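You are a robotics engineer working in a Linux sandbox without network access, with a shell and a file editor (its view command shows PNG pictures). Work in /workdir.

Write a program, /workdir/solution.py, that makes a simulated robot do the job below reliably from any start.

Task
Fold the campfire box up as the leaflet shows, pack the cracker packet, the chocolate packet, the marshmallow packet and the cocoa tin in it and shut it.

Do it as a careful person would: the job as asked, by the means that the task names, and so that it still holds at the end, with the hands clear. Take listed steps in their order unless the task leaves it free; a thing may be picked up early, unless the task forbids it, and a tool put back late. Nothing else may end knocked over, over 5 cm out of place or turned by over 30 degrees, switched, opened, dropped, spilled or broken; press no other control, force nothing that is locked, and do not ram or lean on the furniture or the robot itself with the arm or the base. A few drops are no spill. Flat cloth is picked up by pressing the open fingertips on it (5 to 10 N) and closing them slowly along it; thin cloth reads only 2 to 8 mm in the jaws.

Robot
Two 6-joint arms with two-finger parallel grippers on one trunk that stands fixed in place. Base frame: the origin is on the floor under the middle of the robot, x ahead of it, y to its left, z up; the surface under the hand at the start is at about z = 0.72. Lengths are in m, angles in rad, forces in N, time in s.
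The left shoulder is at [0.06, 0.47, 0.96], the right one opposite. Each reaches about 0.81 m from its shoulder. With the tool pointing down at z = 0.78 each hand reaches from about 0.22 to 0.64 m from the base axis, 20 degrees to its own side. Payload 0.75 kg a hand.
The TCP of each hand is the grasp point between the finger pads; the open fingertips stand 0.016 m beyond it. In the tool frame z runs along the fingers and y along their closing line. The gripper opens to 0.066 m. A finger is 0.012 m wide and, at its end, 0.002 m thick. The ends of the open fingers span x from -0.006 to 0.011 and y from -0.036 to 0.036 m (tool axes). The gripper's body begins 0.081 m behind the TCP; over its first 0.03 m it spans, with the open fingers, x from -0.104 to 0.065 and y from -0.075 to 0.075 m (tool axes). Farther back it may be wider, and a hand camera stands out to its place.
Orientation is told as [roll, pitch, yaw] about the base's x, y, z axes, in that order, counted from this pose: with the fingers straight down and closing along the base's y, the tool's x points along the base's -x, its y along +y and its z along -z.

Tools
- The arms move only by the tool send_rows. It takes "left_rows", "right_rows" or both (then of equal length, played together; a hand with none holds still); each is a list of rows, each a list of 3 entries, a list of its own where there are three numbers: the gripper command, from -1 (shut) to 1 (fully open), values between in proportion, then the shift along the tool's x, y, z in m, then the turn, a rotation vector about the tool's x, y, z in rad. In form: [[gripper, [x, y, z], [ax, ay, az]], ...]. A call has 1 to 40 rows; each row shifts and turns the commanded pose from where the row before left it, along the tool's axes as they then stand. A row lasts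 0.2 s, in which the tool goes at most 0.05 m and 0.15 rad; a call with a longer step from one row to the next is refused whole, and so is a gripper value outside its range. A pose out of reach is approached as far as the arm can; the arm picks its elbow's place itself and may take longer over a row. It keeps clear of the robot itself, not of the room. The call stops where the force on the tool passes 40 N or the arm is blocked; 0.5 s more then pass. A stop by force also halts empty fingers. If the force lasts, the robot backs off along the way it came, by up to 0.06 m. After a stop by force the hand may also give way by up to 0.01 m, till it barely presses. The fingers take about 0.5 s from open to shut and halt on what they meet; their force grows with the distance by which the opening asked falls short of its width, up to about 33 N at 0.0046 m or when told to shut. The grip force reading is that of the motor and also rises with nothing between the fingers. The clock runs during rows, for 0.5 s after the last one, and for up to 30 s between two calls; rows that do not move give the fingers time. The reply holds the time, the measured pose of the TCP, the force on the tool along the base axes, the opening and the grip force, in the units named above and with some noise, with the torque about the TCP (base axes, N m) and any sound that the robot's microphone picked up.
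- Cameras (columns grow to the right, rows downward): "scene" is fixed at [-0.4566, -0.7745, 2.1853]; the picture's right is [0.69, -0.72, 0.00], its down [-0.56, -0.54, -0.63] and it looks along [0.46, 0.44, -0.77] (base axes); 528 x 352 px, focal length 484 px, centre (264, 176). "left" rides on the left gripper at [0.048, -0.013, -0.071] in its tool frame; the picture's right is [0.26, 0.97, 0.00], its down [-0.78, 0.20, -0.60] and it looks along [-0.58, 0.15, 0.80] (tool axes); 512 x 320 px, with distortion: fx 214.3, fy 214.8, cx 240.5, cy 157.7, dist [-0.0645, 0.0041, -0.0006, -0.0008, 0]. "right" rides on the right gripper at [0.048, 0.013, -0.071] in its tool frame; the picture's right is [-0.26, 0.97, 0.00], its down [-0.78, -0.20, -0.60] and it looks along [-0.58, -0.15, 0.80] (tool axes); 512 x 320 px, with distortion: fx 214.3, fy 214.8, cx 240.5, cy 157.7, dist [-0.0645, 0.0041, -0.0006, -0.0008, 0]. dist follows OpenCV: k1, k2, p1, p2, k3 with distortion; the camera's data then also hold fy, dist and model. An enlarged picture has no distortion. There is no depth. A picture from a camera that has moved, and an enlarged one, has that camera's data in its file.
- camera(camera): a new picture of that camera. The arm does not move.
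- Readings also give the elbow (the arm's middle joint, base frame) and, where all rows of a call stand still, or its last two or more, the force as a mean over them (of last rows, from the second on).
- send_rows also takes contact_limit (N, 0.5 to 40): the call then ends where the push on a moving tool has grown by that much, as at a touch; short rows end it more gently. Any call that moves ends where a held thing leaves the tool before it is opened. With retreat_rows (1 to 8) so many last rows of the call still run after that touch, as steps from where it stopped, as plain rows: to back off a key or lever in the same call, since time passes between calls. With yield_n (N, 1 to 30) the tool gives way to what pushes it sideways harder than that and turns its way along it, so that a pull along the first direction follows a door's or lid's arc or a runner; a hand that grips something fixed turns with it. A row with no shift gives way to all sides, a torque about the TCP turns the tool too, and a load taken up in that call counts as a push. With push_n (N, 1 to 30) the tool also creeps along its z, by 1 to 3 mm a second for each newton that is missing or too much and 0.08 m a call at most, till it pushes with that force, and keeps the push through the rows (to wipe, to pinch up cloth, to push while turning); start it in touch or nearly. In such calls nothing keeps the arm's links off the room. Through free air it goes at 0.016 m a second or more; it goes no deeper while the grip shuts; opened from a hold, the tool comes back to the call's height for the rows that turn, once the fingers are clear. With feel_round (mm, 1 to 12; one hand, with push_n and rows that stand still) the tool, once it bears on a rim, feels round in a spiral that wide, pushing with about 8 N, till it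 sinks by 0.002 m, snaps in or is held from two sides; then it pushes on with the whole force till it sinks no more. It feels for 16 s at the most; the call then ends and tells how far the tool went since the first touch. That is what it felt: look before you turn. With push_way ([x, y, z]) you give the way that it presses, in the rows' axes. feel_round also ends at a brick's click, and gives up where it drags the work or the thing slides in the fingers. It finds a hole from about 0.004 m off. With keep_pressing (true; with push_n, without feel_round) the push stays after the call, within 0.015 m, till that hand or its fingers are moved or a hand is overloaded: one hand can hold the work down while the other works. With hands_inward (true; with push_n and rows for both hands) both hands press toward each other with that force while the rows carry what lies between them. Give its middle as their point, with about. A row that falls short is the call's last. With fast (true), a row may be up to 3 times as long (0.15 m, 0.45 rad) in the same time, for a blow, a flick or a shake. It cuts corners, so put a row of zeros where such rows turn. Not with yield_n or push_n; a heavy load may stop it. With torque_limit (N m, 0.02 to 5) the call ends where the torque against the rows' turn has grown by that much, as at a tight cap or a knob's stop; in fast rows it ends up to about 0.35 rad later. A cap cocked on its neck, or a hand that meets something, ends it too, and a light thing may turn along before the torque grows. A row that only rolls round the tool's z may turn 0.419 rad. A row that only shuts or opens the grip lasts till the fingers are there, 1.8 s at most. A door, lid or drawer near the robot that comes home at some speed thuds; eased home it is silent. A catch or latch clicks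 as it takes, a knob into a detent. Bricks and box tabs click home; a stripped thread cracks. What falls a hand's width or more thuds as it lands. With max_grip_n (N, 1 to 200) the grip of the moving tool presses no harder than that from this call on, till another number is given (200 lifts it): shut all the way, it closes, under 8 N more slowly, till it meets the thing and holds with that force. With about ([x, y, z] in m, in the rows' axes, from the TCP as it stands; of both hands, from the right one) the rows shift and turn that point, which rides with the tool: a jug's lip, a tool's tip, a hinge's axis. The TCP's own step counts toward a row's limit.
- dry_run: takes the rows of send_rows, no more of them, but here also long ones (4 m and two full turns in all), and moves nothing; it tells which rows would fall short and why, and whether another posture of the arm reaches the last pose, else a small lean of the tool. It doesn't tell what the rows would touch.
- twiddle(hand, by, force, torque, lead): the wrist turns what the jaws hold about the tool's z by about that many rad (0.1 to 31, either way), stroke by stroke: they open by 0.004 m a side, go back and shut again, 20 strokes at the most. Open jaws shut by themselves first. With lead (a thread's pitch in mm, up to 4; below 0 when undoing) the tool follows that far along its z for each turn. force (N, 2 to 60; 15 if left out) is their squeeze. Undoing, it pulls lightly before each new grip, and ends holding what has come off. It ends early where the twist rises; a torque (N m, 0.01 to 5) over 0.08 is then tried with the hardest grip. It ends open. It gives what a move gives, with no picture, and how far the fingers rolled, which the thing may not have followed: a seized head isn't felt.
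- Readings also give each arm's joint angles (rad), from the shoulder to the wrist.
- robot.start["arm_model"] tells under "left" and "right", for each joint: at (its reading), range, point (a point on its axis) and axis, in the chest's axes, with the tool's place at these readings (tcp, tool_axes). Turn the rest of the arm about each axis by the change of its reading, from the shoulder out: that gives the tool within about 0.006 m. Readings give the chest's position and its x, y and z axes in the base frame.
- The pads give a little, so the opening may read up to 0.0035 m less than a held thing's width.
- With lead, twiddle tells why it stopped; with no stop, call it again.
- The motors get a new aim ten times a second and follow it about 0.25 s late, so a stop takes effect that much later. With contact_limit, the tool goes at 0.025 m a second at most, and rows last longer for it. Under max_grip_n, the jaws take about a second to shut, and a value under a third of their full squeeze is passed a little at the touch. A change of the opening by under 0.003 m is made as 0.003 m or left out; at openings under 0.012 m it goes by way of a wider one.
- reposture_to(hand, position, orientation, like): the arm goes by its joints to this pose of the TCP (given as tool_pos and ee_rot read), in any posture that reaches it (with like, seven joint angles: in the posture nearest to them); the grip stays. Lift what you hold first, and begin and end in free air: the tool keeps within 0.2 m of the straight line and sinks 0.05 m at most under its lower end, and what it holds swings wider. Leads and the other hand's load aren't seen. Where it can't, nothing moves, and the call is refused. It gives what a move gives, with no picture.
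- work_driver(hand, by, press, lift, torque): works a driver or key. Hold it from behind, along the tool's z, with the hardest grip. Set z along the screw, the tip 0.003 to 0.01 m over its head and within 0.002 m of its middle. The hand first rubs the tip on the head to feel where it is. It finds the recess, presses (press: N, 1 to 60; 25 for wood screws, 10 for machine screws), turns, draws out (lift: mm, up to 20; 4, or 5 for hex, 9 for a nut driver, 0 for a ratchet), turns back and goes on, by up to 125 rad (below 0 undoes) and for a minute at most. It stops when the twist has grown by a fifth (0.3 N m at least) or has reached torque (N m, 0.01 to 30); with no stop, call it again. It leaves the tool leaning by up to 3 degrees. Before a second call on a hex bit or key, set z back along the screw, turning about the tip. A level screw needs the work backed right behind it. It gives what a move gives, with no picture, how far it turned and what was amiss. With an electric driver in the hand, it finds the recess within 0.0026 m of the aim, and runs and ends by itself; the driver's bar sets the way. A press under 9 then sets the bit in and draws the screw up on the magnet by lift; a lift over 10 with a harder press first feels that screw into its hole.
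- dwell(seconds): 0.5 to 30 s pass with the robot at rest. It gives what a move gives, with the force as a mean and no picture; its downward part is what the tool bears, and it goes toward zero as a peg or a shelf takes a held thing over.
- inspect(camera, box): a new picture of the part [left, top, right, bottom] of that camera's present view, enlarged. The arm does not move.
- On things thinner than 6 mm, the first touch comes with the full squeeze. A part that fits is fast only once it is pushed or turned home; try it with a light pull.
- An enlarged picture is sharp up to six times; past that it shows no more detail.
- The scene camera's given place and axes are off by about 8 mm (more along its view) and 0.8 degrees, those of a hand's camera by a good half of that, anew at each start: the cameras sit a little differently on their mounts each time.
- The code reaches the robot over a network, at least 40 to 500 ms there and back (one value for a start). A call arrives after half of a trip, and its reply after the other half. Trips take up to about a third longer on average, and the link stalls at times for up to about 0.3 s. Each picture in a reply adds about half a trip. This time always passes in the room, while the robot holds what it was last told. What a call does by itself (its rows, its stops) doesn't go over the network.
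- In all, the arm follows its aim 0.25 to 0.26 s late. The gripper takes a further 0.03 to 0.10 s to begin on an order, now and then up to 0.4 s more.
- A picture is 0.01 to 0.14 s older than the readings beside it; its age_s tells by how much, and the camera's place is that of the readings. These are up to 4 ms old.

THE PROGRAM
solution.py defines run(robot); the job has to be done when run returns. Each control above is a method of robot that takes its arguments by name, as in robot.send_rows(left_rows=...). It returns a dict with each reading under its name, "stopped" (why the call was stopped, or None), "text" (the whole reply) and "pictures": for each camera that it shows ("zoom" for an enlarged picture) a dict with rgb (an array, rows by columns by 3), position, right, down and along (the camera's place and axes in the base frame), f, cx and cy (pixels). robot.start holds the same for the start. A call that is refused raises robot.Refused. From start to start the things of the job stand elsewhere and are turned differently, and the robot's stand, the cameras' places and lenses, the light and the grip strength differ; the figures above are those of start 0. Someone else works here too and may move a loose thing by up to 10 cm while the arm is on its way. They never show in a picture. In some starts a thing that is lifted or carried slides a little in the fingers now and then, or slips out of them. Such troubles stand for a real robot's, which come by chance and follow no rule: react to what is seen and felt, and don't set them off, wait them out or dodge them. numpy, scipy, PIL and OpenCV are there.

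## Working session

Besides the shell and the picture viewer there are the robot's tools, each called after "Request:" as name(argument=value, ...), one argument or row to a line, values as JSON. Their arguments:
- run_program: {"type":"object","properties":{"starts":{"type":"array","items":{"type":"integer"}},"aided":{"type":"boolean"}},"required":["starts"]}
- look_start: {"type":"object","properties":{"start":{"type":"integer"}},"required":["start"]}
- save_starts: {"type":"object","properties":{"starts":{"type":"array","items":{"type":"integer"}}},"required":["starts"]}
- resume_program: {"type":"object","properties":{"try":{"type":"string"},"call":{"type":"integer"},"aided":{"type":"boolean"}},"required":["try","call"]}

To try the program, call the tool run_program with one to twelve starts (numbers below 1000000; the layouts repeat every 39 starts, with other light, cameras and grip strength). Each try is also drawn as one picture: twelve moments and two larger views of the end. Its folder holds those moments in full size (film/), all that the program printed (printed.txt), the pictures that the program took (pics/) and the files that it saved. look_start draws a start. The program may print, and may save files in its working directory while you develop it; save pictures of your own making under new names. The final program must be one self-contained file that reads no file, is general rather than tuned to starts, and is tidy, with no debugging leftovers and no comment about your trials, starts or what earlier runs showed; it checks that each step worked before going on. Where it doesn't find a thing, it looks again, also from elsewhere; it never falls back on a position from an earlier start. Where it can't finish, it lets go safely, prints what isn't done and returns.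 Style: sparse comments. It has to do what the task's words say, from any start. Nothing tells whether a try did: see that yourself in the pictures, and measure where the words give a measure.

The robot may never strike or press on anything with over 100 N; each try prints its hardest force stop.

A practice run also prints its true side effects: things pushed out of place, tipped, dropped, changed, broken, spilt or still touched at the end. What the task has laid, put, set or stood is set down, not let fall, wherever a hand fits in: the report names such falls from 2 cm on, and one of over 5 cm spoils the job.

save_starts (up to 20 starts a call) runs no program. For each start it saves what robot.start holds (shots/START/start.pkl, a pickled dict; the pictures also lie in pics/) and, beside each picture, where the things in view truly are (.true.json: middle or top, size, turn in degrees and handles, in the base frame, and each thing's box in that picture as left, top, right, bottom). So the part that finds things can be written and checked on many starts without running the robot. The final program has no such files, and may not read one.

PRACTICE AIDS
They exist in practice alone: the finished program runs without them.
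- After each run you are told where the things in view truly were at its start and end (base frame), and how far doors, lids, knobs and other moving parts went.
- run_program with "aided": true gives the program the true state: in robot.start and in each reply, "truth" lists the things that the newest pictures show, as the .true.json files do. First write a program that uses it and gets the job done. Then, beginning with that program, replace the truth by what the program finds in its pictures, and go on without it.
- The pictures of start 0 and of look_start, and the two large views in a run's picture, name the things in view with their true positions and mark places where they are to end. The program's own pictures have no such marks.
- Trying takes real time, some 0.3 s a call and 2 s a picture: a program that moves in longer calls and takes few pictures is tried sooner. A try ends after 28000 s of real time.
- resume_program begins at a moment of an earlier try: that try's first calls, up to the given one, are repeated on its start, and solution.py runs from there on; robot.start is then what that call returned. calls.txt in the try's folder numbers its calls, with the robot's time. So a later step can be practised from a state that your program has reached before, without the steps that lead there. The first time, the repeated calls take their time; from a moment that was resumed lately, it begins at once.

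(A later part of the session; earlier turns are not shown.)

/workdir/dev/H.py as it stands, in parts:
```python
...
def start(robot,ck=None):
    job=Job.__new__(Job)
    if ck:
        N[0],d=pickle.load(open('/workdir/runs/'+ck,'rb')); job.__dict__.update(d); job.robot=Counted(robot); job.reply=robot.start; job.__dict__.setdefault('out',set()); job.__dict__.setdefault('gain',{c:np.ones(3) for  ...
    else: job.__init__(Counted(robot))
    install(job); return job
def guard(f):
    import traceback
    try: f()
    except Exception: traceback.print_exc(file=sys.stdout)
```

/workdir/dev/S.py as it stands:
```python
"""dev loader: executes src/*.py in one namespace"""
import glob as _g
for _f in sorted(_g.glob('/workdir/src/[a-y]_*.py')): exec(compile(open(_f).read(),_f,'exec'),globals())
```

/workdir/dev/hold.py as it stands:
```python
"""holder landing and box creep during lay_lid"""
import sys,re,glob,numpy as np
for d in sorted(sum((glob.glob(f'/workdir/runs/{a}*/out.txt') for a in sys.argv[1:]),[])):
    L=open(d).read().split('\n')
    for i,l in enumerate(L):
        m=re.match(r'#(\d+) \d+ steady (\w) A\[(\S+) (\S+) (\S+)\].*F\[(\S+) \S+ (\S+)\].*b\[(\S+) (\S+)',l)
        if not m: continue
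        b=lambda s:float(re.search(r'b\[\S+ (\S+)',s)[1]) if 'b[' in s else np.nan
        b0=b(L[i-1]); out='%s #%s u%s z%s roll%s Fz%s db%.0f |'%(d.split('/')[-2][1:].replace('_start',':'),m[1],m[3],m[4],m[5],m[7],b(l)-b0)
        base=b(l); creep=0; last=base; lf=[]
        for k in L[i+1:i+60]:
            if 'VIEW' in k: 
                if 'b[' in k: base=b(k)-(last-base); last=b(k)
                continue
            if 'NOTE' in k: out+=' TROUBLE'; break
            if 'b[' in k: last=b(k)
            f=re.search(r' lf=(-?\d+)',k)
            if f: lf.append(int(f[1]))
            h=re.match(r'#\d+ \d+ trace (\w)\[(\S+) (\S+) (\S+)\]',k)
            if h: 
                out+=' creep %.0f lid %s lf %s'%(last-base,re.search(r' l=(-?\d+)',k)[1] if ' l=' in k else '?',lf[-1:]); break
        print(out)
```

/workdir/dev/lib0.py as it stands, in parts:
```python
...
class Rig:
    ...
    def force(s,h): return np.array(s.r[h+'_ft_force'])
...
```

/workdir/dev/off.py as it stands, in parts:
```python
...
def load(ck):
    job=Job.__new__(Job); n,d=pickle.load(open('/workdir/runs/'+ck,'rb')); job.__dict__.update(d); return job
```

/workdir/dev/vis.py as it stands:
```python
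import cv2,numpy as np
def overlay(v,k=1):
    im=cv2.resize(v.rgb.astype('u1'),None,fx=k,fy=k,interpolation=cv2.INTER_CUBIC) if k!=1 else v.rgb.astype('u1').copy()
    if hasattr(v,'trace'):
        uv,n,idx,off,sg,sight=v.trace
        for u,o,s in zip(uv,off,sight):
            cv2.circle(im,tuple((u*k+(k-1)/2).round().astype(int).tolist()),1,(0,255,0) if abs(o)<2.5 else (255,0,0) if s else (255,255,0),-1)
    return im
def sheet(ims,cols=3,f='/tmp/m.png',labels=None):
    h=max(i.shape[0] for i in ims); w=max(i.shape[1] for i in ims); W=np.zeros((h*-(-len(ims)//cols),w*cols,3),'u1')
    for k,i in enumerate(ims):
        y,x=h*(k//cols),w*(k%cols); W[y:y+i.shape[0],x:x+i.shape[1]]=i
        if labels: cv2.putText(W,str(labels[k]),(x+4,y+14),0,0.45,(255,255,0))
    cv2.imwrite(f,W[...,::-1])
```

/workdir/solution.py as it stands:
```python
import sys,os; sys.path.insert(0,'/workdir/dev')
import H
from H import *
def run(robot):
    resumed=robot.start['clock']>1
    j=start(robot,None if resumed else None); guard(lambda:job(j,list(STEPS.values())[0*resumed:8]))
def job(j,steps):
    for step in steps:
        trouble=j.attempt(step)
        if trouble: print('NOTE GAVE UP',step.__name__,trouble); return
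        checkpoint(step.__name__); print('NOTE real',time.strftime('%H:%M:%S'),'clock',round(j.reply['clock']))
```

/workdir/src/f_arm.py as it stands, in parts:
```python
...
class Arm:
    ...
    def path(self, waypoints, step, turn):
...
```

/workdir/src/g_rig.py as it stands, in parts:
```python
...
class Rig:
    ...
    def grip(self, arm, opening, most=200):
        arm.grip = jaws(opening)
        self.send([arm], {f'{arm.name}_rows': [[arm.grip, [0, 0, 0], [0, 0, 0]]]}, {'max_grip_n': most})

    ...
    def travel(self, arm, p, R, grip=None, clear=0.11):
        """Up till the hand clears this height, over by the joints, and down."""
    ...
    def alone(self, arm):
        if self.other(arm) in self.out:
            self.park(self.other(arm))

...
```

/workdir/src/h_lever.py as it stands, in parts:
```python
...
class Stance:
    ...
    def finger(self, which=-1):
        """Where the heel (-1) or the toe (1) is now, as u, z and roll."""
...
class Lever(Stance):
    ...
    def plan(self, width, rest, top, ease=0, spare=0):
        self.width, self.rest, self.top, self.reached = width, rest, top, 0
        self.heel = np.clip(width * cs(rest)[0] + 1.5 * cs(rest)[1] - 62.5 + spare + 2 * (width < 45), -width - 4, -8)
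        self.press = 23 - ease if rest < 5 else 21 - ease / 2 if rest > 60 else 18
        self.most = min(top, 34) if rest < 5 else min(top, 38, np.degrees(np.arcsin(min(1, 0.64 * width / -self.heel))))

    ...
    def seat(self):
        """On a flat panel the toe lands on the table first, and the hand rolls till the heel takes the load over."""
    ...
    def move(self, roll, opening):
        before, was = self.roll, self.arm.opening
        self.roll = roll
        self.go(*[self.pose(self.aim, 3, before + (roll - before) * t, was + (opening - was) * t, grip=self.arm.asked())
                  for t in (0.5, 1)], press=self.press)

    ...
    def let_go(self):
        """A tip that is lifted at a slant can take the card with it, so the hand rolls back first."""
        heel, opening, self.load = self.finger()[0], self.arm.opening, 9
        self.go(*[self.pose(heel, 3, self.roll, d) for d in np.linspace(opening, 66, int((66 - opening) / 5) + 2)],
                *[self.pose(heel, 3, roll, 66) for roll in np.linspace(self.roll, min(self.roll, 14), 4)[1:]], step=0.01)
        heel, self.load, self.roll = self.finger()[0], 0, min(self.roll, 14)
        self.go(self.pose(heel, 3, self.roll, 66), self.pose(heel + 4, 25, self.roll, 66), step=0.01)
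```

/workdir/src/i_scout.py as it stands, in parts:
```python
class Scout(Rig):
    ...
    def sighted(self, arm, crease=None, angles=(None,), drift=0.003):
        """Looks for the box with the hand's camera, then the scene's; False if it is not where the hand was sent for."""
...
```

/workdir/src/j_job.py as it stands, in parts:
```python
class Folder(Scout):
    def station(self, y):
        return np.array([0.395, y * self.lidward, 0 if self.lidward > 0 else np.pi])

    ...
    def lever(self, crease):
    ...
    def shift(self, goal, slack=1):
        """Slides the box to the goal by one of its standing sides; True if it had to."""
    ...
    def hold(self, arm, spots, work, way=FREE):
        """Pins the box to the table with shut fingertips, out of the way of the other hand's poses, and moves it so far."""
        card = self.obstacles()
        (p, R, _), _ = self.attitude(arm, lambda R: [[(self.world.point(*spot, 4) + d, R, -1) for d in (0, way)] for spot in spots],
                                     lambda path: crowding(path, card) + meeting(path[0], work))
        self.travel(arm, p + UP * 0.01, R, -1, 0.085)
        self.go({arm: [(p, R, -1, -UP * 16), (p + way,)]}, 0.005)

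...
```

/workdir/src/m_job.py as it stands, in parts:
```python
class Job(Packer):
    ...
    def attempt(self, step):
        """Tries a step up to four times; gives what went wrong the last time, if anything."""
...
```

```bash
cd /workdir && cat dev/off.py; cat > /tmp/lean.py <<'EOF'
import sys,glob,pickle,re; sys.path.insert(0,'/workdir/dev')
from S import *
rows=pickle.load(open('/tmp/flat.pkl','rb'))
for d in sorted(glob.glob('runs/083_*')+glob.glob('runs/090_*')+glob.glob('runs/094_*')):
    try: n,st=pickle.load(open(d+'/ck_lock_front.pkl','rb'))
    except Exception as e: continue
    j=Job.__new__(Job); j.__dict__.update(st); out=[]
    for c in ('flap',('wing',-1),('wing',1)):
        try: l=j.lever(c); out.append('%s %s lean%d flip%d al%d'%(c if c=='flap' else c[1],l.arm.name[0],l.lean,l.flip,l.at[1] if c!='flap' else l.at[0]))
        except Exception as e: out.append('x')
    r=[int(r[9]) for r in rows if r[0]==d.split('/')[1] and r[1]=='lock_front']
    print(d[5:],j.world['box'].round(3),out,r[:14])
EOF
python /tmp/lean.py
```

```text
import sys,pickle; sys.path.insert(0,'/workdir/dev')
from S import *
import S
def load(ck):
    job=Job.__new__(Job); n,d=pickle.load(open('/workdir/runs/'+ck,'rb')); job.__dict__.update(d); return job
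083_start0 [0.4   0.    6.259] ['flap l lean0 flip-1 al0', '-1 l lean0 flip1 al235', '1 l lean0 flip-1 al235'] [41, 1, 0, 40, 0, 0, 0, 48]
083_start10 [4.200e-01 3.000e-03 6.256e+00] ['flap l lean0 flip-1 al0', '-1 l lean0 flip1 al235', '1 l lean0 flip-1 al210'] [18, 17, 17, 49]
083_start17 [ 0.407 -0.008 -0.   ] ['flap l lean0 flip-1 al0', '-1 l lean0 flip1 al235', '1 l lean0 flip-1 al210'] [49, 51, 0, 37]
083_start2 [0.409 0.01  6.266] ['flap l lean0 flip-1 al0', '-1 l lean0 flip1 al235', '1 l lean0 flip-1 al210'] [50, 1, 0, 48, 0, 15, 28]
083_start21 [ 0.404 -0.011 -0.039] ['flap l lean0 flip-1 al0', '-1 l lean0 flip1 al235', '1 l lean0 flip-1 al210'] [50, 29, 40]
083_start22 [ 4.130e-01 -4.000e-03  6.253e+00] ['flap l lean0 flip-1 al0', '-1 l lean0 flip1 al235', '1 l lean0 flip-1 al210'] [18, 54, 17, 49, 50]
083_start23 [ 0.402 -0.01  -0.053] ['flap l lean0 flip-1 al0', '-1 l lean0 flip1 al235', '1 l lean0 flip-1 al210'] [49, 17, 51, 0, 0, 16, 48, 0]
083_start24 [ 0.407 -0.006 -0.025] ['flap l lean0 flip-1 al0', '-1 l lean0 flip1 al235', '1 l lean0 flip-1 al210'] [50, 50, 29]
083_start25 [ 0.399 -0.016  6.241] ['flap l lean0 flip-1 al0', '-1 l lean0 flip1 al235', '1 l lean0 flip-1 al235'] [52, 50, 29]
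083_start4 [ 0.407 -0.004 -0.009] ['flap l lean0 flip-1 al0', '-1 l lean0 flip1 al235', '1 l lean0 flip-1 al210'] [52, 52, 29]
083_start8 [ 0.405  0.019 -0.004] ['flap l lean0 flip-1 al0', '-1 l lean0 flip1 al235', '1 l lean0 flip-1 al210'] [50, 0, 16]
090_start10 [ 0.414 -0.011  6.263] ['flap l lean0 flip-1 al0', '-1 l lean0 flip1 al235', '1 l lean0 flip-1 al235'] [41, 0, 50, 41]
090_start26 [ 0.408 -0.017 -0.033] ['flap l lean0 flip-1 al0', '-1 l lean0 flip1 al235', '1 l lean0 flip-1 al235'] [47, 17, 0, 48]
090_start28 [ 0.406 -0.008  0.003] ['flap l lean0 flip-1 al0', '-1 l lean0 flip1 al235', '1 l lean0 flip-1 al210'] [48, 1, 0, 0, 0, 16, 0, 0, 1, 28]
090_start30 [ 0.401 -0.007  6.267] ['flap l lean0 flip-1 al0', '-1 l lean0 flip1 al235', '1 l lean-8 flip-1 al235'] [42, 49, 49]
090_start31 [ 0.405 -0.026  6.244] ['flap l lean0 flip-1 al0', '-1 l lean0 flip1 al235', '1 l lean0 flip-1 al235'] [51, 50, 16, 52]
090_start32 [ 0.41  -0.025 -0.05 ] ['flap l lean0 flip-1 al0', '-1 l lean0 flip1 al235', '1 l lean0 flip-1 al210'] [50, 51, 17]
090_start33 [ 0.411 -0.019 -0.042] ['flap l lean0 flip-1 al0', '-1 l lean0 flip1 al235', '1 l lean0 flip-1 al210'] [51, 52, 0, 27]
090_start34 [ 0.402 -0.02  -0.068] ['flap l lean0 flip-1 al0', '-1 l lean0 flip1 al235', '1 l lean0 flip-1 al210'] [49, 52]
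090_start35 [ 0.411  0.001 -0.006] ['flap l lean0 flip-1 al0', '-1 l lean0 flip1 al235', '1 l lean0 flip-1 al210'] [49, 50, 50]
090_start36 [ 0.399 -0.015 -0.027] ['flap l lean0 flip-1 al0', '-1 l lean0 flip1 al235', '1 l lean0 flip-1 al235'] [49, 50, 0]
090_start37 [ 0.409 -0.016 -0.037] ['flap l lean0 flip-1 al0', '-1 l lean0 flip1 al235', '1 l lean0 flip-1 al210'] [48, 50, 40, 0]
094_start396 [ 0.408 -0.016  6.235] ['flap l lean0 flip-1 al0', '-1 l lean0 flip1 al235', '1 l lean-8 flip-1 al210'] [41, 0, 0, 0, 0, 0, 0, 0, 0, 0, 1, 0, 0, 0]
094_start403 [ 0.406 -0.018  6.263] ['flap l lean0 flip-1 al0', '-1 l lean0 flip1 al235', '1 l lean0 flip-1 al235'] [50, 50, 47]
094_start405 [ 0.403 -0.013 -0.05 ] ['flap l lean0 flip-1 al0', '-1 l lean0 flip1 al235', '1 l lean0 flip-1 al210'] [40, 0, 0, 0, 0, 0, 0, 17, 53, 1, 0, 1, 1, 0]
094_start410 [ 0.408 -0.027 -0.055] ['flap l lean0 flip-1 al0', '-1 l lean0 flip1 al235', '1 l lean0 flip-1 al235'] [51, 50, 0, 16, 51]
094_start411 [ 0.408 -0.014  0.009] ['flap l lean0 flip-1 al0', '-1 l lean0 flip1 al235', '1 l lean0 flip-1 al235'] [50, 0, 51, 1, 16, 50]
094_start412 [ 0.406 -0.015  6.243] ['flap l lean0 flip-1 al0', '-1 l lean0 flip1 al235', '1 l lean0 flip-1 al210'] [48, 0, 0, 0, 0, 1, 0, 0, 29, 0, 0, 1, 1, 41]
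094_start413 [ 0.408 -0.022 -0.051] ['flap l lean0 flip-1 al0', '-1 l lean0 flip1 al235', '1 l lean0 flip-1 al210'] [50, 0, 0, 0, 50, 29, 0, 0]
094_start414 [ 0.408 -0.009 -0.03 ] ['flap l lean0 flip-1 al0', '-1 l lean0 flip1 al235', '1 l lean0 flip-1 al210'] [46, 0, 0, 0, 0, 0, 48, 1, 0, 0, 1, 0, 0, 0]
094_start415 [ 0.402 -0.009  6.216] ['flap l lean0 flip-1 al0', '-1 l lean0 flip1 al235', '1 l lean0 flip-1 al210'] [0, 45, 1, 40, 1, 0, 0, 27, 0]
094_start416 [ 0.409 -0.015 -0.03 ] ['flap l lean0 flip-1 al0', '-1 l lean0 flip1 al235', '1 l lean0 flip-1 al235'] [50, 1, 49, 1, 0, 48]
094_start417 [0.406 0.006 3.136] ['flap r lean0 flip1 al0', '-1 r lean0 flip1 al210', '1 r lean0 flip-1 al235'] [49, 0, 1, 47, 51, 0]
094_start418 [ 0.403 -0.029 -0.017] ['flap l lean0 flip-1 al0', '-1 l lean0 flip1 al235', '1 l lean0 flip-1 al235'] [47, 49, 1, 1, 0, 0, 0, 0, 0, 1, 46]
```

```bash
cd /workdir
cat > dev/exp95.py <<'EOF'
import sys,os; sys.path.insert(0,'/workdir/dev')
import H
from H import *
class Exp(Lever):
    yaw=0; inward=0
    def frame(self):
        o,out,_=super().frame(); out=rz(rad(self.yaw))@out
        return o,out,np.cross(out,UP)
    def pose(self,*a,**k):
        p=super().pose(*a,**k)
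        return (*p[:3],p[3]-self.frame()[1]*self.inward)
def wing(j,c):
    n='campfire box %s lid wing'%('left' if c[1]<0 else 'right')
    return next((t['now'] for t in j.reply.get('truth',[]) if t['name']==n),np.nan)
def trial(j,c,press=23,S=12,lean=0,yaw=0,inward=0,lower=0,spare=0,steps=(0,2,4,6.5)):
    b=j.lever(c); l=Exp(j,b.arm,c,abs(b.at[1]),b.lean+lean,b.flip); l.at=b.at; l.yaw=yaw
    l.plan(42,0,150,0,spare); l.press=press; arm=l.arm
    j.alone(arm); j.travel(arm,*l.pose(l.heel,30,0,66)[:3],clear=0.04)
    j.sighted(arm,None,drift=0.004)
    l.go(l.pose(l.heel,30,0,66),step=0.02); l.seat(); z0=l.finger(1)[1]
    for _ in range(4):
        o=arm.opening; l.move(l.roll,o-4*(arm.squeeze<3)); j.grip(arm,o-7.5,min(S,6) if lower else S)
        if arm.opening>o-4.5 and arm.squeeze>3: break
    if lower:
        l.move(l.roll-lower,arm.opening); j.grip(arm,arm.opening-7.5,S)
    l.inward=inward
    if inward: l.move(l.roll,arm.opening)
    st='heel %.1f toe %.1f dz %.1f rise %.1f S%.0f Fz%.0f |'%(l.finger()[0],l.finger(1)[0],l.finger()[1]-l.finger(1)[1],l.finger(1)[1]-z0,arm.squeeze,arm.force[2])
    a0=wing(j,c); o=arm.opening
    for r in steps:
        l.move(r,o-0.3); st+=' %.1f(S%.0f,%.0f,h%.1f)'%(wing(j,c),arm.squeeze,arm.force[2],l.finger()[0])
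        if arm.opening<o-4: break
    l.inward=0; l.let_go()
    return 'a0 %.1f '%a0+st
V=[dict(S=7),dict(S=12),dict(S=17),dict(S=12,press=30),dict(S=17,press=30),dict(S=22,press=30),dict(S=12,lower=0.8),dict(S=12,yaw=5),dict(S=12,yaw=-5),
   dict(S=12,lean=4),dict(S=12,lean=-4),dict(S=12,inward=4),dict(S=12,inward=-4),dict(S=12,spare=5),dict(S=12,steps=(6.5,)),dict(S=12)]
def run(robot):
    j=start(robot); guard(lambda:job(j))
def job(j):
    j.attempt(Job.survey); j.attempt(Job.make_room)
    j.shift(j.station(-0.05),2)
    for c in (('wing',-1),('wing',1)):
        for v in V:
            try: print('EXP',c[1],v,trial(j,c,**v))
            except Stopped as e: print('EXP',c[1],v,repr(e)); j.let_go()
            except Failed as e: print('EXP',c[1],v,repr(e)); j.let_go()
EOF
cp dev/exp95.py solution.py
```

```text
(no output)
```

Request:
run_program(
  starts=[396,405,414],
  aided=true,
)

```text
start 396: the program ran to its end; ended at 776 s after 423 calls; force stops 2, the hardest at 52 N; side effects: none; picture: runs/095_start396/film.png
truly, at the start (base frame, m): campfire box middle [0.332, 0.004, 0.721], turned -21.0 degrees; cracker packet middle [0.589, -0.322, 0.734], turned -29.0 degrees; campfire box inside top [0.333, 0.006, 0.723], turned -21.0 degrees; chocolate packet middle [0.419, -0.282, 0.729], turned 28.0 degrees; marshmallow packet middle [0.315, 0.385, 0.734], turned -87.0 degrees; cocoa tin middle [0.625, 0.285, 0.734], turned -95.0 degrees; campfire box lid middle [0.41, 0.208, 0.721], turned to 0.0 degrees (shut 90.0, open 0.0); campfire box back wall middle [0.372, 0.108, 0.721], turned to -0.0 degrees (shut 90.0, open 0.0); campfire box left lid wing middle [0.312, 0.249, 0.721], turned to 0.0 degrees (shut 90.0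, open 0.0); campfire box left back ear middle [0.263, 0.149, 0.721], turned to 0.0 degrees (shut 90.0, open 0.0); campfire box lid flap middle [0.447, 0.303, 0.721], turned to 0.0 degrees (shut 90.0, open 0.0); campfire box right lid wing middle [0.511, 0.173, 0.721], turned to 0.0 degrees (shut 90.0, open 0.0); campfire box right back ear middle [0.481, 0.066, 0.721], turned to 0.0 degrees (shut 90.0, open 0.0); campfire box right front ear middle [0.401, -0.143, 0.721], turned to -0.0 degrees (shut 90.0, open 0.0); campfire box wall top middle [0.282, -0.127, 0.721], turned to -0.0 degrees (shut 90.0, open 0.0); campfire box inner wall middle [0.272, -0.153, 0.721], turned to -0.0 degrees (shut 90.0, open 0.0)
truly, at the end (base frame, m): campfire box middle [0.411, -0.029, 0.722], turned -22.0 degrees; campfire box inside top [0.412, -0.027, 0.723], turned -22.0 degrees; marshmallow packet middle [0.435, 0.443, 0.734], turned -1.0 degrees; cocoa tin middle [0.431, 0.537, 0.734], turned -105.0 degrees; campfire box left front ear middle [0.261, -0.091, 0.722], turned to 0.0 degrees (shut 90.0, open 0.0); campfire box inner wall middle [0.349, -0.185, 0.722], turned to 0.0 degrees (shut 90.0, open 0.0); campfire box wall top middle [0.36, -0.159, 0.722], turned to 0.0 degrees (shut 90.0, open 0.0); campfire box front wall middle [0.37, -0.133, 0.722], turned to -0.0 degrees (shut 90.0, open 0.0); campfire box left side middle [0.303, 0.014, 0.722], turned to 0.0 degrees (shut 90.0, open 0.0); campfire box left lid wing middle [0.393, 0.216, 0.722], turned to 0.1 degrees (shut 90.0, open 0.0); campfire box lid flap middle [0.529, 0.269, 0.722], turned to 0.1 degrees (shut 90.0, open 0.0)
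truly, parts that move: campfire box lid turns from 90 (shut) to 0 (open) degrees: 0 at the start, 0 to 0 on the way, 0 at the end; campfire box back wall turns from 90 (shut) to 0 (open) degrees: -0 at the start, -0.1 to -0 on the way, -0 at the end; campfire box left lid wing turns from 90 (shut) to 0 (open) degrees: 0 at the start, 0 to 12.9 on the way, 0.1 at the end; campfire box left back ear turns from 90 (shut) to 0 (open) degrees: 0 at the start, 0 to 0 on the way, 0 at the end; campfire box lid flap turns from 90 (shut) to 0 (open) degrees: 0 at the start, 0 to 0.1 on the way, 0.1 at the end; campfire box right lid wing turns from 90 (shut) to 0 (open) degrees: 0 at the start, 0 to 0.1 on the way, 0.1 at the end; campfire box right back ear turns from 90 (shut) to 0 (open) degrees: 0 at the start, 0 to 0 on the way, 0 at the end; campfire box right front ear turns from 90 (shut) to 0 (open) degrees: -0 at the start, -0 to -0 on the way, 0 at the end

start 405: the program ran to its end; ended at 1254 s after 668 calls; force stops 0; side effects: none; picture: runs/095_start405/film.png
truly, at the start (base frame, m): campfire box middle [0.458, -0.087, 0.721], turned 20.0 degrees; cracker packet middle [0.554, -0.34, 0.734], turned 70.0 degrees; campfire box inside top [0.458, -0.085, 0.723], turned 20.0 degrees; chocolate packet middle [0.341, -0.371, 0.729], turned -70.0 degrees; marshmallow packet middle [0.679, 0.362, 0.734], turned 122.0 degrees; cocoa tin middle [0.421, 0.321, 0.734], turned 165.0 degrees; campfire box lid middle [0.383, 0.118, 0.721], turned to 0.0 degrees (shut 90.0, open 0.0); campfire box lid flap middle [0.348, 0.214, 0.721], turned to 0.0 degrees (shut 90.0, open 0.0); campfire box right lid wing middle [0.482, 0.158, 0.721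], turned to 0.0 degrees (shut 90.0, open 0.0); campfire box left lid wing middle [0.282, 0.085, 0.721], turned to 0.0 degrees (shut 90.0, open 0.0); campfire box back wall middle [0.42, 0.018, 0.721], turned to -0.0 degrees (shut 90.0, open 0.0); campfire box right back ear middle [0.529, 0.058, 0.721], turned to 0.0 degrees (shut 90.0, open 0.0); campfire box left side middle [0.348, -0.127, 0.721], turned to 0.0 degrees (shut 90.0, open 0.0); campfire box left back ear middle [0.311, -0.022, 0.721], turned to 0.0 degrees (shut 90.0, open 0.0); campfire box left front ear middle [0.387, -0.232, 0.721], turned to -0.0 degrees (shut 90.0, open 0.0); campfire box front wall middle [0.496, -0.192, 0.721], turned to -0.0 degrees (shut 90.0, open 0.0)
truly, at the end (base frame, m): campfire box middle [0.466, -0.101, 0.722], turned 22.0 degrees; cracker packet middle [0.423, -0.46, 0.734], turned 39.0 degrees; campfire box inside top [0.465, -0.099, 0.723], turned 22.0 degrees; chocolate packet middle [0.505, -0.535, 0.729], turned 0.0 degrees; marshmallow packet middle [0.679, 0.362, 0.734], turned 122.0 degrees; cocoa tin middle [0.425, 0.446, 0.734], turned 166.0 degrees; campfire box right lid wing middle [0.481, 0.145, 0.722], turned to 0.0 degrees (shut 90.0, open 0.0); campfire box lid middle [0.384, 0.102, 0.721], turned to 0.0 degrees (shut 90.0, open 0.0); campfire box right back ear middle [0.532, 0.046, 0.722], turned to -0.0 degrees (shut 90.0, open 0.0); campfire box lid flap middle [0.346, 0.196, 0.722], turned to 0.1 degrees (shut 90.0, open 0.0); campfire box back wall middle [0.424, 0.003, 0.722], turned to -0.0 degrees (shut 90.0, open 0.0); campfire box left lid wing middle [0.284, 0.065, 0.724], turned to 7.5 degrees (shut 90.0, open 0.0); campfire box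 right side middle [0.574, -0.057, 0.722], turned to 0.0 degrees (shut 90.0, open 0.0); campfire box left back ear middle [0.316, -0.041, 0.722], turned to -0.0 degrees (shut 90.0, open 0.0); campfire box left side middle [0.358, -0.145, 0.722], turned to 0.0 degrees (shut 90.0, open 0.0); leaflet middle [0.766, -0.026, 0.853], turned -81.0 degrees
truly, parts that move: campfire box lid turns from 90 (shut) to 0 (open) degrees: 0 at the start, 0 to 0.1 on the way, 0 at the end; campfire box lid flap turns from 90 (shut) to 0 (open) degrees: 0 at the start, 0 to 0.1 on the way, 0.1 at the end; campfire box right lid wing turns from 90 (shut) to 0 (open) degrees: 0 at the start, 0 to 11.6 on the way, 0 at the end; campfire box left lid wing turns from 90 (shut) to 0 (open) degrees: 0 at the start, 0 to 21.6 on the way, 7.5 at the end; campfire box back wall turns from 90 (shut) to 0 (open) degrees: -0 at the start, -0.1 to -0 on the way, -0 at the end; campfire box right back ear turns from 90 (shut) to 0 (open) degrees: 0 at the start, 0 to 0 on the way, -0 at the end; campfire box left side turns from 90 (shut) to 0 (open) degrees: 0 at the start, 0 to 0 on the way, 0 at the end; campfire box left back ear turns from 90 (shut) to 0 (open) degrees: 0 at the start, 0 to 0 on the way, -0 at the end

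start 414: the program ran to its end; ended at 988 s after 629 calls; force stops 1, the hardest at 50 N; side effects: none; picture: runs/095_start414/film.png
truly, at the start (base frame, m): campfire box middle [0.46, -0.153, 0.721], turned 11.0 degrees; cracker packet middle [0.534, -0.449, 0.734], turned 62.0 degrees; campfire box inside top [0.46, -0.151, 0.723], turned 11.0 degrees; chocolate packet middle [0.405, -0.446, 0.729], turned 59.0 degrees; marshmallow packet middle [0.545, 0.243, 0.734], turned 174.0 degrees; cocoa tin middle [0.404, 0.264, 0.734], turned 13.0 degrees; campfire box inner wall middle [0.491, -0.318, 0.721], turned to -0.0 degrees (shut 90.0, open 0.0); campfire box wall top middle [0.486, -0.291, 0.721], turned to -0.0 degrees (shut 90.0, open 0.0); campfire box front wall middle [0.481, -0.263, 0.721], turned to -0.0 degrees (shut 90.0, open 0.0); campfire box left front ear middle [0.366, -0.285, 0.721], turned to -0.0 degrees (shut 90.0, open 0.0); campfire box right front ear middle [0.595, -0.242, 0.721], turned to -0.0 degrees (shut 90.0, open 0.0); campfire box left lid wing middle [0.314, 0.045, 0.721], turned to 0.0 degrees (shut 90.0, open 0.0); campfire box lid middle [0.42, 0.062, 0.721], turned to 0.0 degrees (shut 90.0, open 0.0); campfire box lid flap middle [0.401, 0.162, 0.721], turned to 0.0 degrees (shut 90.0, open 0.0); campfire box left side middle [0.345, -0.174, 0.721], turned to 0.0 degrees (shut 90.0, open 0.0); campfire box left back ear middle [0.325, -0.065, 0.721], turned to 0.0 degrees (shut 90.0, open 0.0)
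truly, at the end (base frame, m): campfire box middle [0.447, -0.185, 0.722], turned 10.0 degrees; cracker packet middle [0.534, -0.449, 0.734], turned 62.0 degrees; campfire box inside top [0.446, -0.183, 0.723], turned 10.0 degrees; chocolate packet middle [0.405, -0.446, 0.729], turned 59.0 degrees; marshmallow packet middle [0.418, 0.453, 0.734], turned -180.0 degrees; cocoa tin middle [0.315, 0.451, 0.734], turned 12.0 degrees; campfire box right lid wing middle [0.514, 0.052, 0.722], turned to 0.0 degrees (shut 90.0, open 0.0); campfire box lid middle [0.41, 0.03, 0.721], turned to 0.0 degrees (shut 90.0, open 0.0); campfire box lid flap middle [0.393, 0.131, 0.722], turned to 0.2 degrees (shut 90.0, open 0.0); campfire box right back ear middle [0.543, -0.056, 0.722], turned to 0.0 degrees (shut 90.0, open 0.0); campfire box back wall middle [0.428, -0.075, 0.722], turned to -0.0 degrees (shut 90.0, open 0.0); campfire box left lid wing middle [0.305, 0.016, 0.724], turned to 6.1 degrees (shut 90.0, open 0.0); campfire box right side middle [0.562, -0.165, 0.722], turned to 0.0 degrees (shut 90.0, open 0.0); campfire box left back ear middle [0.313, -0.095, 0.722], turned to -0.0 degrees (shut 90.0, open 0.0); campfire box left side middle [0.332, -0.204, 0.722], turned to 0.0 degrees (shut 90.0, open 0.0); leaflet middle [0.833, -0.049, 0.853], turned -89.0 degrees
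truly, parts that move: campfire box inner wall turns from 90 (shut) to 0 (open) degrees: -0 at the start, -0 to -0 on the way, -0 at the end; campfire box wall top turns from 90 (shut) to 0 (open) degrees: -0 at the start, -0 to -0 on the way, -0 at the end; campfire box front wall turns from 90 (shut) to 0 (open) degrees: -0 at the start, -0 to -0 on the way, 0 at the end; campfire box left front ear turns from 90 (shut) to 0 (open) degrees: -0 at the start, -0 to -0 on the way, 0 at the end; campfire box right front ear turns from 90 (shut) to 0 (open) degrees: -0 at the start, -0 to -0 on the way, 0 at the end; campfire box left lid wing turns from 90 (shut) to 0 (open) degrees: 0 at the start, 0 to 19.5 on the way, 6.1 at the end; campfire box lid turns from 90 (shut) to 0 (open) degrees: 0 at the start, 0 to 0.1 on the way, 0 at the end; campfire box lid flap turns from 90 (shut) to 0 (open) degrees: 0 at the start, 0 to 0.2 on the way, 0.2 at the end
```

```bash
cd /workdir; for s in 396 405 414; do echo == $s; grep "^EXP" runs/095_start$s/out.txt | sed -E "s/EXP //; s/[{}' ]*S': /S/; s/, '/ /g; s/': /=/g; s/\}//; s/,h-?[0-9.]+//g" | cut -c1-170; done
```

```text
== 396
-1S7 a0 0.8 heel -17.3 toe 40.8 dz 2.3 rise 0.6 S9 Fz26 | 4.5(S8,23) 7.0(S8,23) 9.6(S8,23) 12.8(S8,22)
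-1S12 a0 0.3 heel -17.7 toe 41.2 dz 1.6 rise 0.3 S10 Fz24 | 2.8(S9,21) 5.3(S10,25) 8.1(S10,24) 0.0(S1,20)
-1S17 a0 0.4 heel -17.5 toe 41.3 dz 1.7 rise 0.6 S15 Fz27 | 3.0(S15,22) 6.0(S15,24) 8.7(S17,25) 11.8(S16,22)
-1S12 press=30 a0 0.4 heel -18.1 toe 41.2 dz 1.3 rise 0.4 S10 Fz36 | 2.2(S10,30) 5.1(S9,29) 0.6(S1,26)
-1S17 press=30 Stopped('stopped in row 2 (left hand): the force on the tool passed its limit at 52 N (the readings are from after the stop); the commanded pose is now the
-1S22 press=30 Stopped('stopped in row 2 (left hand): the force on the tool passed its limit at 52 N (the readings are from after the stop); the commanded pose is now the
-1S12 lower=0.8 a0 0.0 heel -17.6 toe 41.2 dz 2.5 rise -0.6 S13 Fz24 | 3.1(S12,22) 5.8(S12,22) 8.8(S12,24) 12.2(S11,23)
-1S12 yaw=5 a0 0.1 heel -17.2 toe 42.0 dz 1.7 rise 0.2 S9 Fz25 | 2.4(S9,23) 1.0(S0,20)
-1S12 yaw=-5 a0 1.0 heel -17.3 toe 41.5 dz 2.2 rise 0.1 S9 Fz24 | 4.4(S10,22) 6.8(S10,22) 9.8(S10,23) 0.1(S0,21)
-1S12 lean=4 a0 0.5 heel -17.4 toe 41.9 dz 1.6 rise 0.6 S10 Fz24 | 2.9(S9,25) 5.7(S10,23) 8.6(S10,24) 11.8(S10,24)
-1S12 lean=-4 a0 0.4 heel -17.2 toe 41.2 dz 2.0 rise 0.4 S10 Fz25 | 3.8(S10,21) 6.6(S10,23) 9.3(S9,21) 12.2(S10,23)
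-1S12 inward=4 a0 0.0 heel -19.6 toe 40.0 dz 2.5 rise 0.2 S10 Fz28 | 2.9(S10,23) 6.1(S10,21) 8.6(S10,23) 12.5(S10,22)
-1S12 inward=-4 a0 0.2 heel -18.1 toe 41.9 dz 2.4 rise 0.2 S10 Fz22 | 3.6(S9,21) 6.6(S10,22) 9.5(S10,25) 0.0(S2,20)
-1S12 spare=5 a0 0.1 heel -12.0 toe 41.4 dz 1.7 rise 1.1 S10 Fz24 | 2.4(S9,21) 5.2(S10,22) 7.8(S9,23) 0.1(S0,22)
-1S12 steps=(6.5,) a0 0.6 heel -18.0 toe 41.3 dz 1.5 rise 0.9 S9 Fz23 | 0.1(S0,22)
-1S12 a0 0.3 heel -17.6 toe 41.3 dz 2.3 rise 0.5 S10 Fz21 | 3.5(S10,22) 6.5(S10,25) 9.3(S10,26) 12.5(S10,26)
1S7 Failed('no pose within reach')
1S12 Failed('no pose within reach')
1S17 Failed('no pose within reach')
1S12 press=30 Failed('no pose within reach')
1S17 press=30 Failed('no pose within reach')
1S22 press=30 Failed('no pose within reach')
1S12 lower=0.8 Failed('no pose within reach')
1S12 yaw=5 Failed('no pose within reach')
1S12 yaw=-5 Failed('no pose within reach')
1S12 lean=4 Failed('no pose within reach')
1S12 lean=-4 Failed('no pose within reach')
1S12 inward=4 Failed('no pose within reach')
1S12 inward=-4 Failed('no pose within reach')
1S12 spare=5 Failed('no pose within reach')
1S12 steps=(6.5,) Failed('no pose within reach')
1S12 Failed('no pose within reach')
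== 405
-1S7 a0 0.5 heel -18.9 toe 41.1 dz 3.9 rise 0.8 S9 Fz20 | 5.5(S9,22) 8.4(S8,23) 11.1(S8,21) 14.7(S7,23)
-1S12 a0 0.2 heel -18.7 toe 40.5 dz 3.8 rise 0.4 S9 Fz26 | 5.4(S10,22) 8.2(S10,22) 11.1(S10,21) 14.7(S10,21)
-1S17 a0 0.6 heel -18.6 toe 41.4 dz 4.1 rise 0.4 S16 Fz24 | 6.1(S15,23) 9.2(S17,22) 11.8(S15,27) 14.9(S15,21)
-1S12 press=30 a0 1.0 heel -19.0 toe 40.7 dz 3.9 rise 0.5 S10 Fz31 | 6.6(S10,28) 9.1(S10,32) 11.9(S10,31) 15.9(S9,31)
-1S17 press=30 a0 2.3 heel -19.3 toe 40.5 dz 4.0 rise 0.7 S16 Fz30 | 7.4(S16,29) 10.4(S15,33) 13.4(S16,32) 17.1(S15,26)
-1S22 press=30 a0 2.6 heel -19.1 toe 40.6 dz 4.1 rise 0.3 S19 Fz31 | 8.0(S18,35) 10.9(S18,26) 14.2(S17,29) 17.5(S17,30)
-1S12 lower=0.8 a0 1.6 heel -18.6 toe 40.2 dz 4.8 rise -0.4 S10 Fz24 | 8.6(S10,21) 11.2(S10,23) 14.2(S10,23) 17.6(S10,21)
-1S12 yaw=5 a0 4.3 heel -18.9 toe 41.0 dz 3.9 rise 0.3 S9 Fz22 | 9.9(S10,21) 12.7(S10,20) 15.7(S10,22) 19.4(S10,24)
-1S12 yaw=-5 a0 5.4 heel -18.2 toe 40.5 dz 3.7 rise 0.5 S10 Fz21 | 10.9(S10,21) 13.7(S10,23) 16.7(S10,22) 19.9(S10,22)
-1S12 lean=4 a0 6.0 heel -19.2 toe 39.5 dz 3.8 rise 0.8 S10 Fz23 | 11.6(S10,24) 14.3(S10,23) 17.1(S10,21) 20.4(S10,23)
-1S12 lean=-4 a0 6.4 heel -18.8 toe 41.5 dz 4.0 rise 0.4 S10 Fz26 | 10.9(S10,21) 13.7(S10,22) 17.1(S10,24) 20.6(S9,24)
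-1S12 inward=4 a0 6.8 heel -17.9 toe 41.8 dz 3.9 rise 0.7 S10 Fz24 | 10.8(S10,20) 13.7(S10,21) 16.2(S10,22) 19.9(S13,22)
-1S12 inward=-4 a0 6.8 heel -17.8 toe 43.5 dz 4.0 rise 0.1 S10 Fz23 | 6.8(S2,24) 7.2(S2,22) 7.4(S2,23) 7.4(S1,21)
-1S12 spare=5 a0 7.4 heel -14.3 toe 44.6 dz 3.9 rise 0.4 S10 Fz20 | 8.9(S6,21)
-1S12 steps=(6.5,) a0 8.8 heel -19.2 toe 40.7 dz 2.5 rise -0.0 S10 Fz22 | 21.6(S10,21)
-1S12 a0 7.3 heel -19.1 toe 39.9 dz 2.1 rise 0.9 S10 Fz24 | 10.2(S9,21) 13.1(S10,24) 15.9(S9,21) 19.6(S9,24)
1S7 a0 0.4 heel -16.9 toe 41.5 dz 1.9 rise 0.4 S5 Fz24 | 2.3(S5,23) 5.1(S5,23) 7.9(S5,24) 0.3(S0,23)
1S12 a0 0.5 heel -16.3 toe 40.9 dz 1.5 rise 0.9 S9 Fz22 | 1.9(S9,23) 5.0(S10,26) 7.7(S10,24) 11.1(S10,22)
1S17 a0 0.6 heel -17.1 toe 40.9 dz 1.7 rise 0.7 S16 Fz22 | 2.3(S16,23) 5.1(S16,23) 7.8(S16,24) 11.3(S14,24)
1S12 press=30 a0 0.3 heel -16.7 toe 41.4 dz 2.0 rise 0.4 S10 Fz27 | 2.3(S10,29) 5.1(S9,30) 8.1(S10,29) 11.1(S10,31)
1S17 press=30 a0 0.5 heel -17.2 toe 41.7 dz 2.0 rise 0.0 S17 Fz29 | 2.3(S15,30) 5.4(S16,30) 7.9(S15,29) 11.2(S16,32)
1S22 press=30 a0 0.3 heel -17.1 toe 41.4 dz 2.3 rise 0.3 S20 Fz30 | 2.3(S19,29) 5.2(S18,30) 8.0(S18,30) 11.5(S17,32)
1S12 lower=0.8 a0 0.1 heel -12.2 toe 41.4 dz 2.5 rise 0.0 S12 Fz21 | 3.5(S12,20) 5.7(S12,21) 8.4(S11,21) 11.5(S10,22)
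1S12 yaw=5 a0 0.3 heel -17.8 toe 41.9 dz 2.2 rise 0.5 S10 Fz22 | 2.4(S10,21) 4.9(S9,23) 8.3(S9,22) 0.3(S0,26)
1S12 yaw=-5 a0 0.7 heel -17.7 toe 42.0 dz 2.1 rise 0.3 S9 Fz22 | 2.5(S10,23) 5.6(S10,24) 8.5(S10,25) 11.2(S10,23)
1S12 lean=4 a0 0.6 heel -17.4 toe 41.2 dz 2.0 rise 0.7 S10 Fz23 | 2.8(S10,23) 5.6(S10,23) 7.9(S10,23) 11.5(S10,22)
1S12 lean=-4 a0 0.4 heel -17.3 toe 41.6 dz 2.0 rise 0.1 S10 Fz24 | 2.5(S10,23) 5.1(S10,23) 7.9(S10,24) 11.5(S9,21)
1S12 inward=4 a0 0.0 heel -18.9 toe 40.4 dz 2.3 rise -0.0 S10 Fz20 | 1.9(S10,22) 4.7(S10,24) 7.5(S10,24) 11.0(S10,23)
1S12 inward=-4 a0 0.1 heel -17.7 toe 41.7 dz 2.1 rise 0.3 S10 Fz25 | 2.2(S9,25) 5.5(S10,24) 7.8(S10,22) 0.3(S0,24)
1S12 spare=5 a0 0.3 heel -12.7 toe 41.5 dz 1.9 rise 0.5 S10 Fz22 | 1.9(S10,25) 4.9(S10,22) 7.6(S13,22) 10.6(S13,23)
1S12 steps=(6.5,) a0 0.3 heel -17.8 toe 41.3 dz 2.0 rise 0.2 S10 Fz21 | 11.4(S10,24)
1S12 a0 0.2 heel -17.7 toe 41.5 dz 2.1 rise 0.2 S10 Fz24 | 2.0(S10,24) 5.1(S10,21) 8.3(S9,22) 11.6(S10,23)
== 414
-1S7 a0 0.1 heel -18.5 toe 40.8 dz 4.1 rise 0.5 S9 Fz22 | 5.3(S8,22) 7.9(S7,25) 10.8(S7,22) 14.3(S6,23)
-1S12 a0 0.2 heel -19.8 toe 40.9 dz 4.3 rise 0.6 S10 Fz20 | 6.0(S10,20) 8.5(S10,21) 11.4(S10,23) 15.2(S9,24)
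-1S17 a0 0.3 heel -18.5 toe 40.5 dz 4.1 rise 0.4 S16 Fz21 | 5.5(S14,22) 8.4(S14,19) 11.3(S16,23) 14.6(S15,24)
-1S12 press=30 a0 0.9 heel -20.8 toe 40.3 dz 4.6 rise 0.3 S10 Fz30 | 6.6(S10,30) 9.4(S10,30) 12.3(S10,29) 15.9(S10,30)
-1S17 press=30 Stopped('stopped in row 2 (left hand): the force on the tool passed its limit at 50 N (the readings are from after the stop); the commanded pose is now the
-1S22 press=30 a0 2.0 heel -18.7 toe 40.1 dz 4.2 rise 0.2 S18 Fz32 | 7.4(S18,27) 10.0(S17,30) 13.4(S20,32) 16.5(S18,30)
-1S12 lower=0.8 a0 1.3 heel -18.9 toe 40.6 dz 4.9 rise -0.2 S12 Fz24 | 7.5(S12,22) 10.7(S12,21) 13.3(S11,22) 16.5(S11,23)
-1S12 yaw=5 a0 2.5 heel -19.0 toe 42.5 dz 4.4 rise 0.2 S10 Fz23 | 5.4(S3,20) 8.1(S3,22) 10.0(S3,21) 3.9(S0,22)
-1S12 yaw=-5 a0 4.1 heel -19.5 toe 40.6 dz 4.4 rise 0.4 S10 Fz23 | 9.5(S9,21) 12.3(S10,22) 15.6(S10,22) 19.2(S10,25)
-1S12 lean=4 a0 4.6 heel -19.7 toe 39.9 dz 4.2 rise 0.7 S10 Fz22 | 10.1(S10,20) 12.7(S10,23) 15.7(S10,22) 19.1(S10,22)
-1S12 lean=-4 a0 5.0 heel -19.3 toe 40.3 dz 4.1 rise 0.7 S10 Fz22 | 10.6(S10,24) 13.3(S10,24) 16.1(S10,22) 19.5(S10,22)
-1S12 inward=4 a0 5.5 heel -19.3 toe 40.5 dz 4.1 rise 0.6 S10 Fz26 | 9.8(S10,21) 12.9(S10,24) 15.8(S10,24) 19.3(S11,24)
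-1S12 inward=-4 a0 5.7 heel -18.2 toe 42.6 dz 4.2 rise 0.7 S7 Fz20 | 7.9(S3,23) 8.8(S3,21) 9.5(S3,23) 7.9(S1,22)
-1S12 spare=5 a0 7.9 heel -13.5 toe 43.1 dz 3.9 rise 0.8 S10 Fz22 | 10.9(S12,21) 13.5(S10,21) 16.1(S9,22) 19.3(S8,21)
-1S12 steps=(6.5,) a0 5.9 heel -19.4 toe 44.5 dz 4.5 rise 0.3 S10 Fz24 | 5.9(S0,20)
-1S12 a0 5.8 heel -19.0 toe 40.7 dz 2.8 rise 0.1 S10 Fz23 | 9.4(S10,20) 12.2(S10,24) 14.7(S10,22) 18.4(S10,23)
1S7 a0 0.0 heel -17.9 toe 41.1 dz 2.3 rise 0.2 S8 Fz22 | 2.7(S7,22) 5.6(S7,22) 8.2(S7,24) 11.3(S6,26)
1S12 a0 0.6 heel -17.8 toe 40.7 dz 2.0 rise 0.4 S10 Fz21 | 3.1(S9,24) 6.1(S10,23) 8.7(S10,25) 12.5(S10,24)
1S17 a0 0.8 heel -16.4 toe 41.4 dz 2.0 rise 0.4 S15 Fz21 | 3.6(S14,22) 6.3(S14,24) 9.1(S16,22) 12.1(S16,23)
1S12 press=30 a0 0.1 heel -16.1 toe 43.3 dz 2.5 rise 0.2 S9 Fz28 | 3.8(S10,29) 6.7(S10,28) 9.5(S10,26) 12.5(S10,32)
1S17 press=30 a0 0.3 heel -17.4 toe 41.1 dz 2.4 rise 0.1 S16 Fz29 | 3.0(S15,29) 6.3(S15,30) 9.0(S16,32) 12.2(S16,30)
1S22 press=30 a0 0.4 heel -16.9 toe 41.1 dz 2.2 rise 0.1 S16 Fz28 | 3.3(S16,30) 5.7(S15,30) 8.5(S16,29) 12.3(S14,30)
1S12 lower=0.8 a0 0.1 heel -11.2 toe 40.9 dz 2.6 rise -0.1 S9 Fz20 | 4.7(S9,18) 6.7(S8,22) 9.3(S7,21) 12.3(S7,21)
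1S12 yaw=5 a0 0.1 heel -19.2 toe 41.2 dz 2.4 rise -0.0 S10 Fz20 | 3.1(S10,21) 6.3(S9,22) 9.4(S10,24) 11.3(S10,23)
1S12 yaw=-5 a0 0.2 heel -18.0 toe 41.8 dz 2.5 rise 0.1 S10 Fz22 | 1.6(S10,23) 3.9(S10,24) 1.3(S1,26)
1S12 lean=4 a0 1.5 heel -18.2 toe 41.4 dz 2.2 rise 0.0 S10 Fz23 | 4.9(S10,23) 7.1(S10,22) 9.8(S10,23) 13.0(S10,23)
1S12 lean=-4 a0 0.1 heel -18.3 toe 41.9 dz 2.5 rise 0.2 S10 Fz22 | 3.3(S10,22) 6.1(S10,23) 9.3(S10,24) 12.3(S10,24)
1S12 inward=4 a0 0.0 heel -21.1 toe 39.8 dz 2.5 rise -0.0 S9 Fz21 | 3.2(S9,24) 5.8(S8,23) 8.6(S8,22) 11.9(S7,24)
1S12 inward=-4 a0 0.2 heel -17.4 toe 41.4 dz 2.3 rise 0.3 S10 Fz24 | 3.8(S10,23) 6.4(S10,21) 8.7(S10,23) 0.6(S2,24)
1S12 spare=5 a0 0.6 heel -11.8 toe 42.9 dz 2.4 rise 0.1 S10 Fz23 | 4.2(S9,19) 7.2(S9,22) 9.3(S8,24) 11.5(S9,22)
1S12 steps=(6.5,) a0 0.0 heel -19.0 toe 41.4 dz 2.4 rise -0.0 S10 Fz22 | 11.0(S10,22)
1S12 a0 0.2 heel -16.7 toe 41.6 dz 2.3 rise 0.0 S10 Fz24 | 3.4(S10,23) 6.0(S9,23) 9.2(S10,22) 11.9(S10,23)
```

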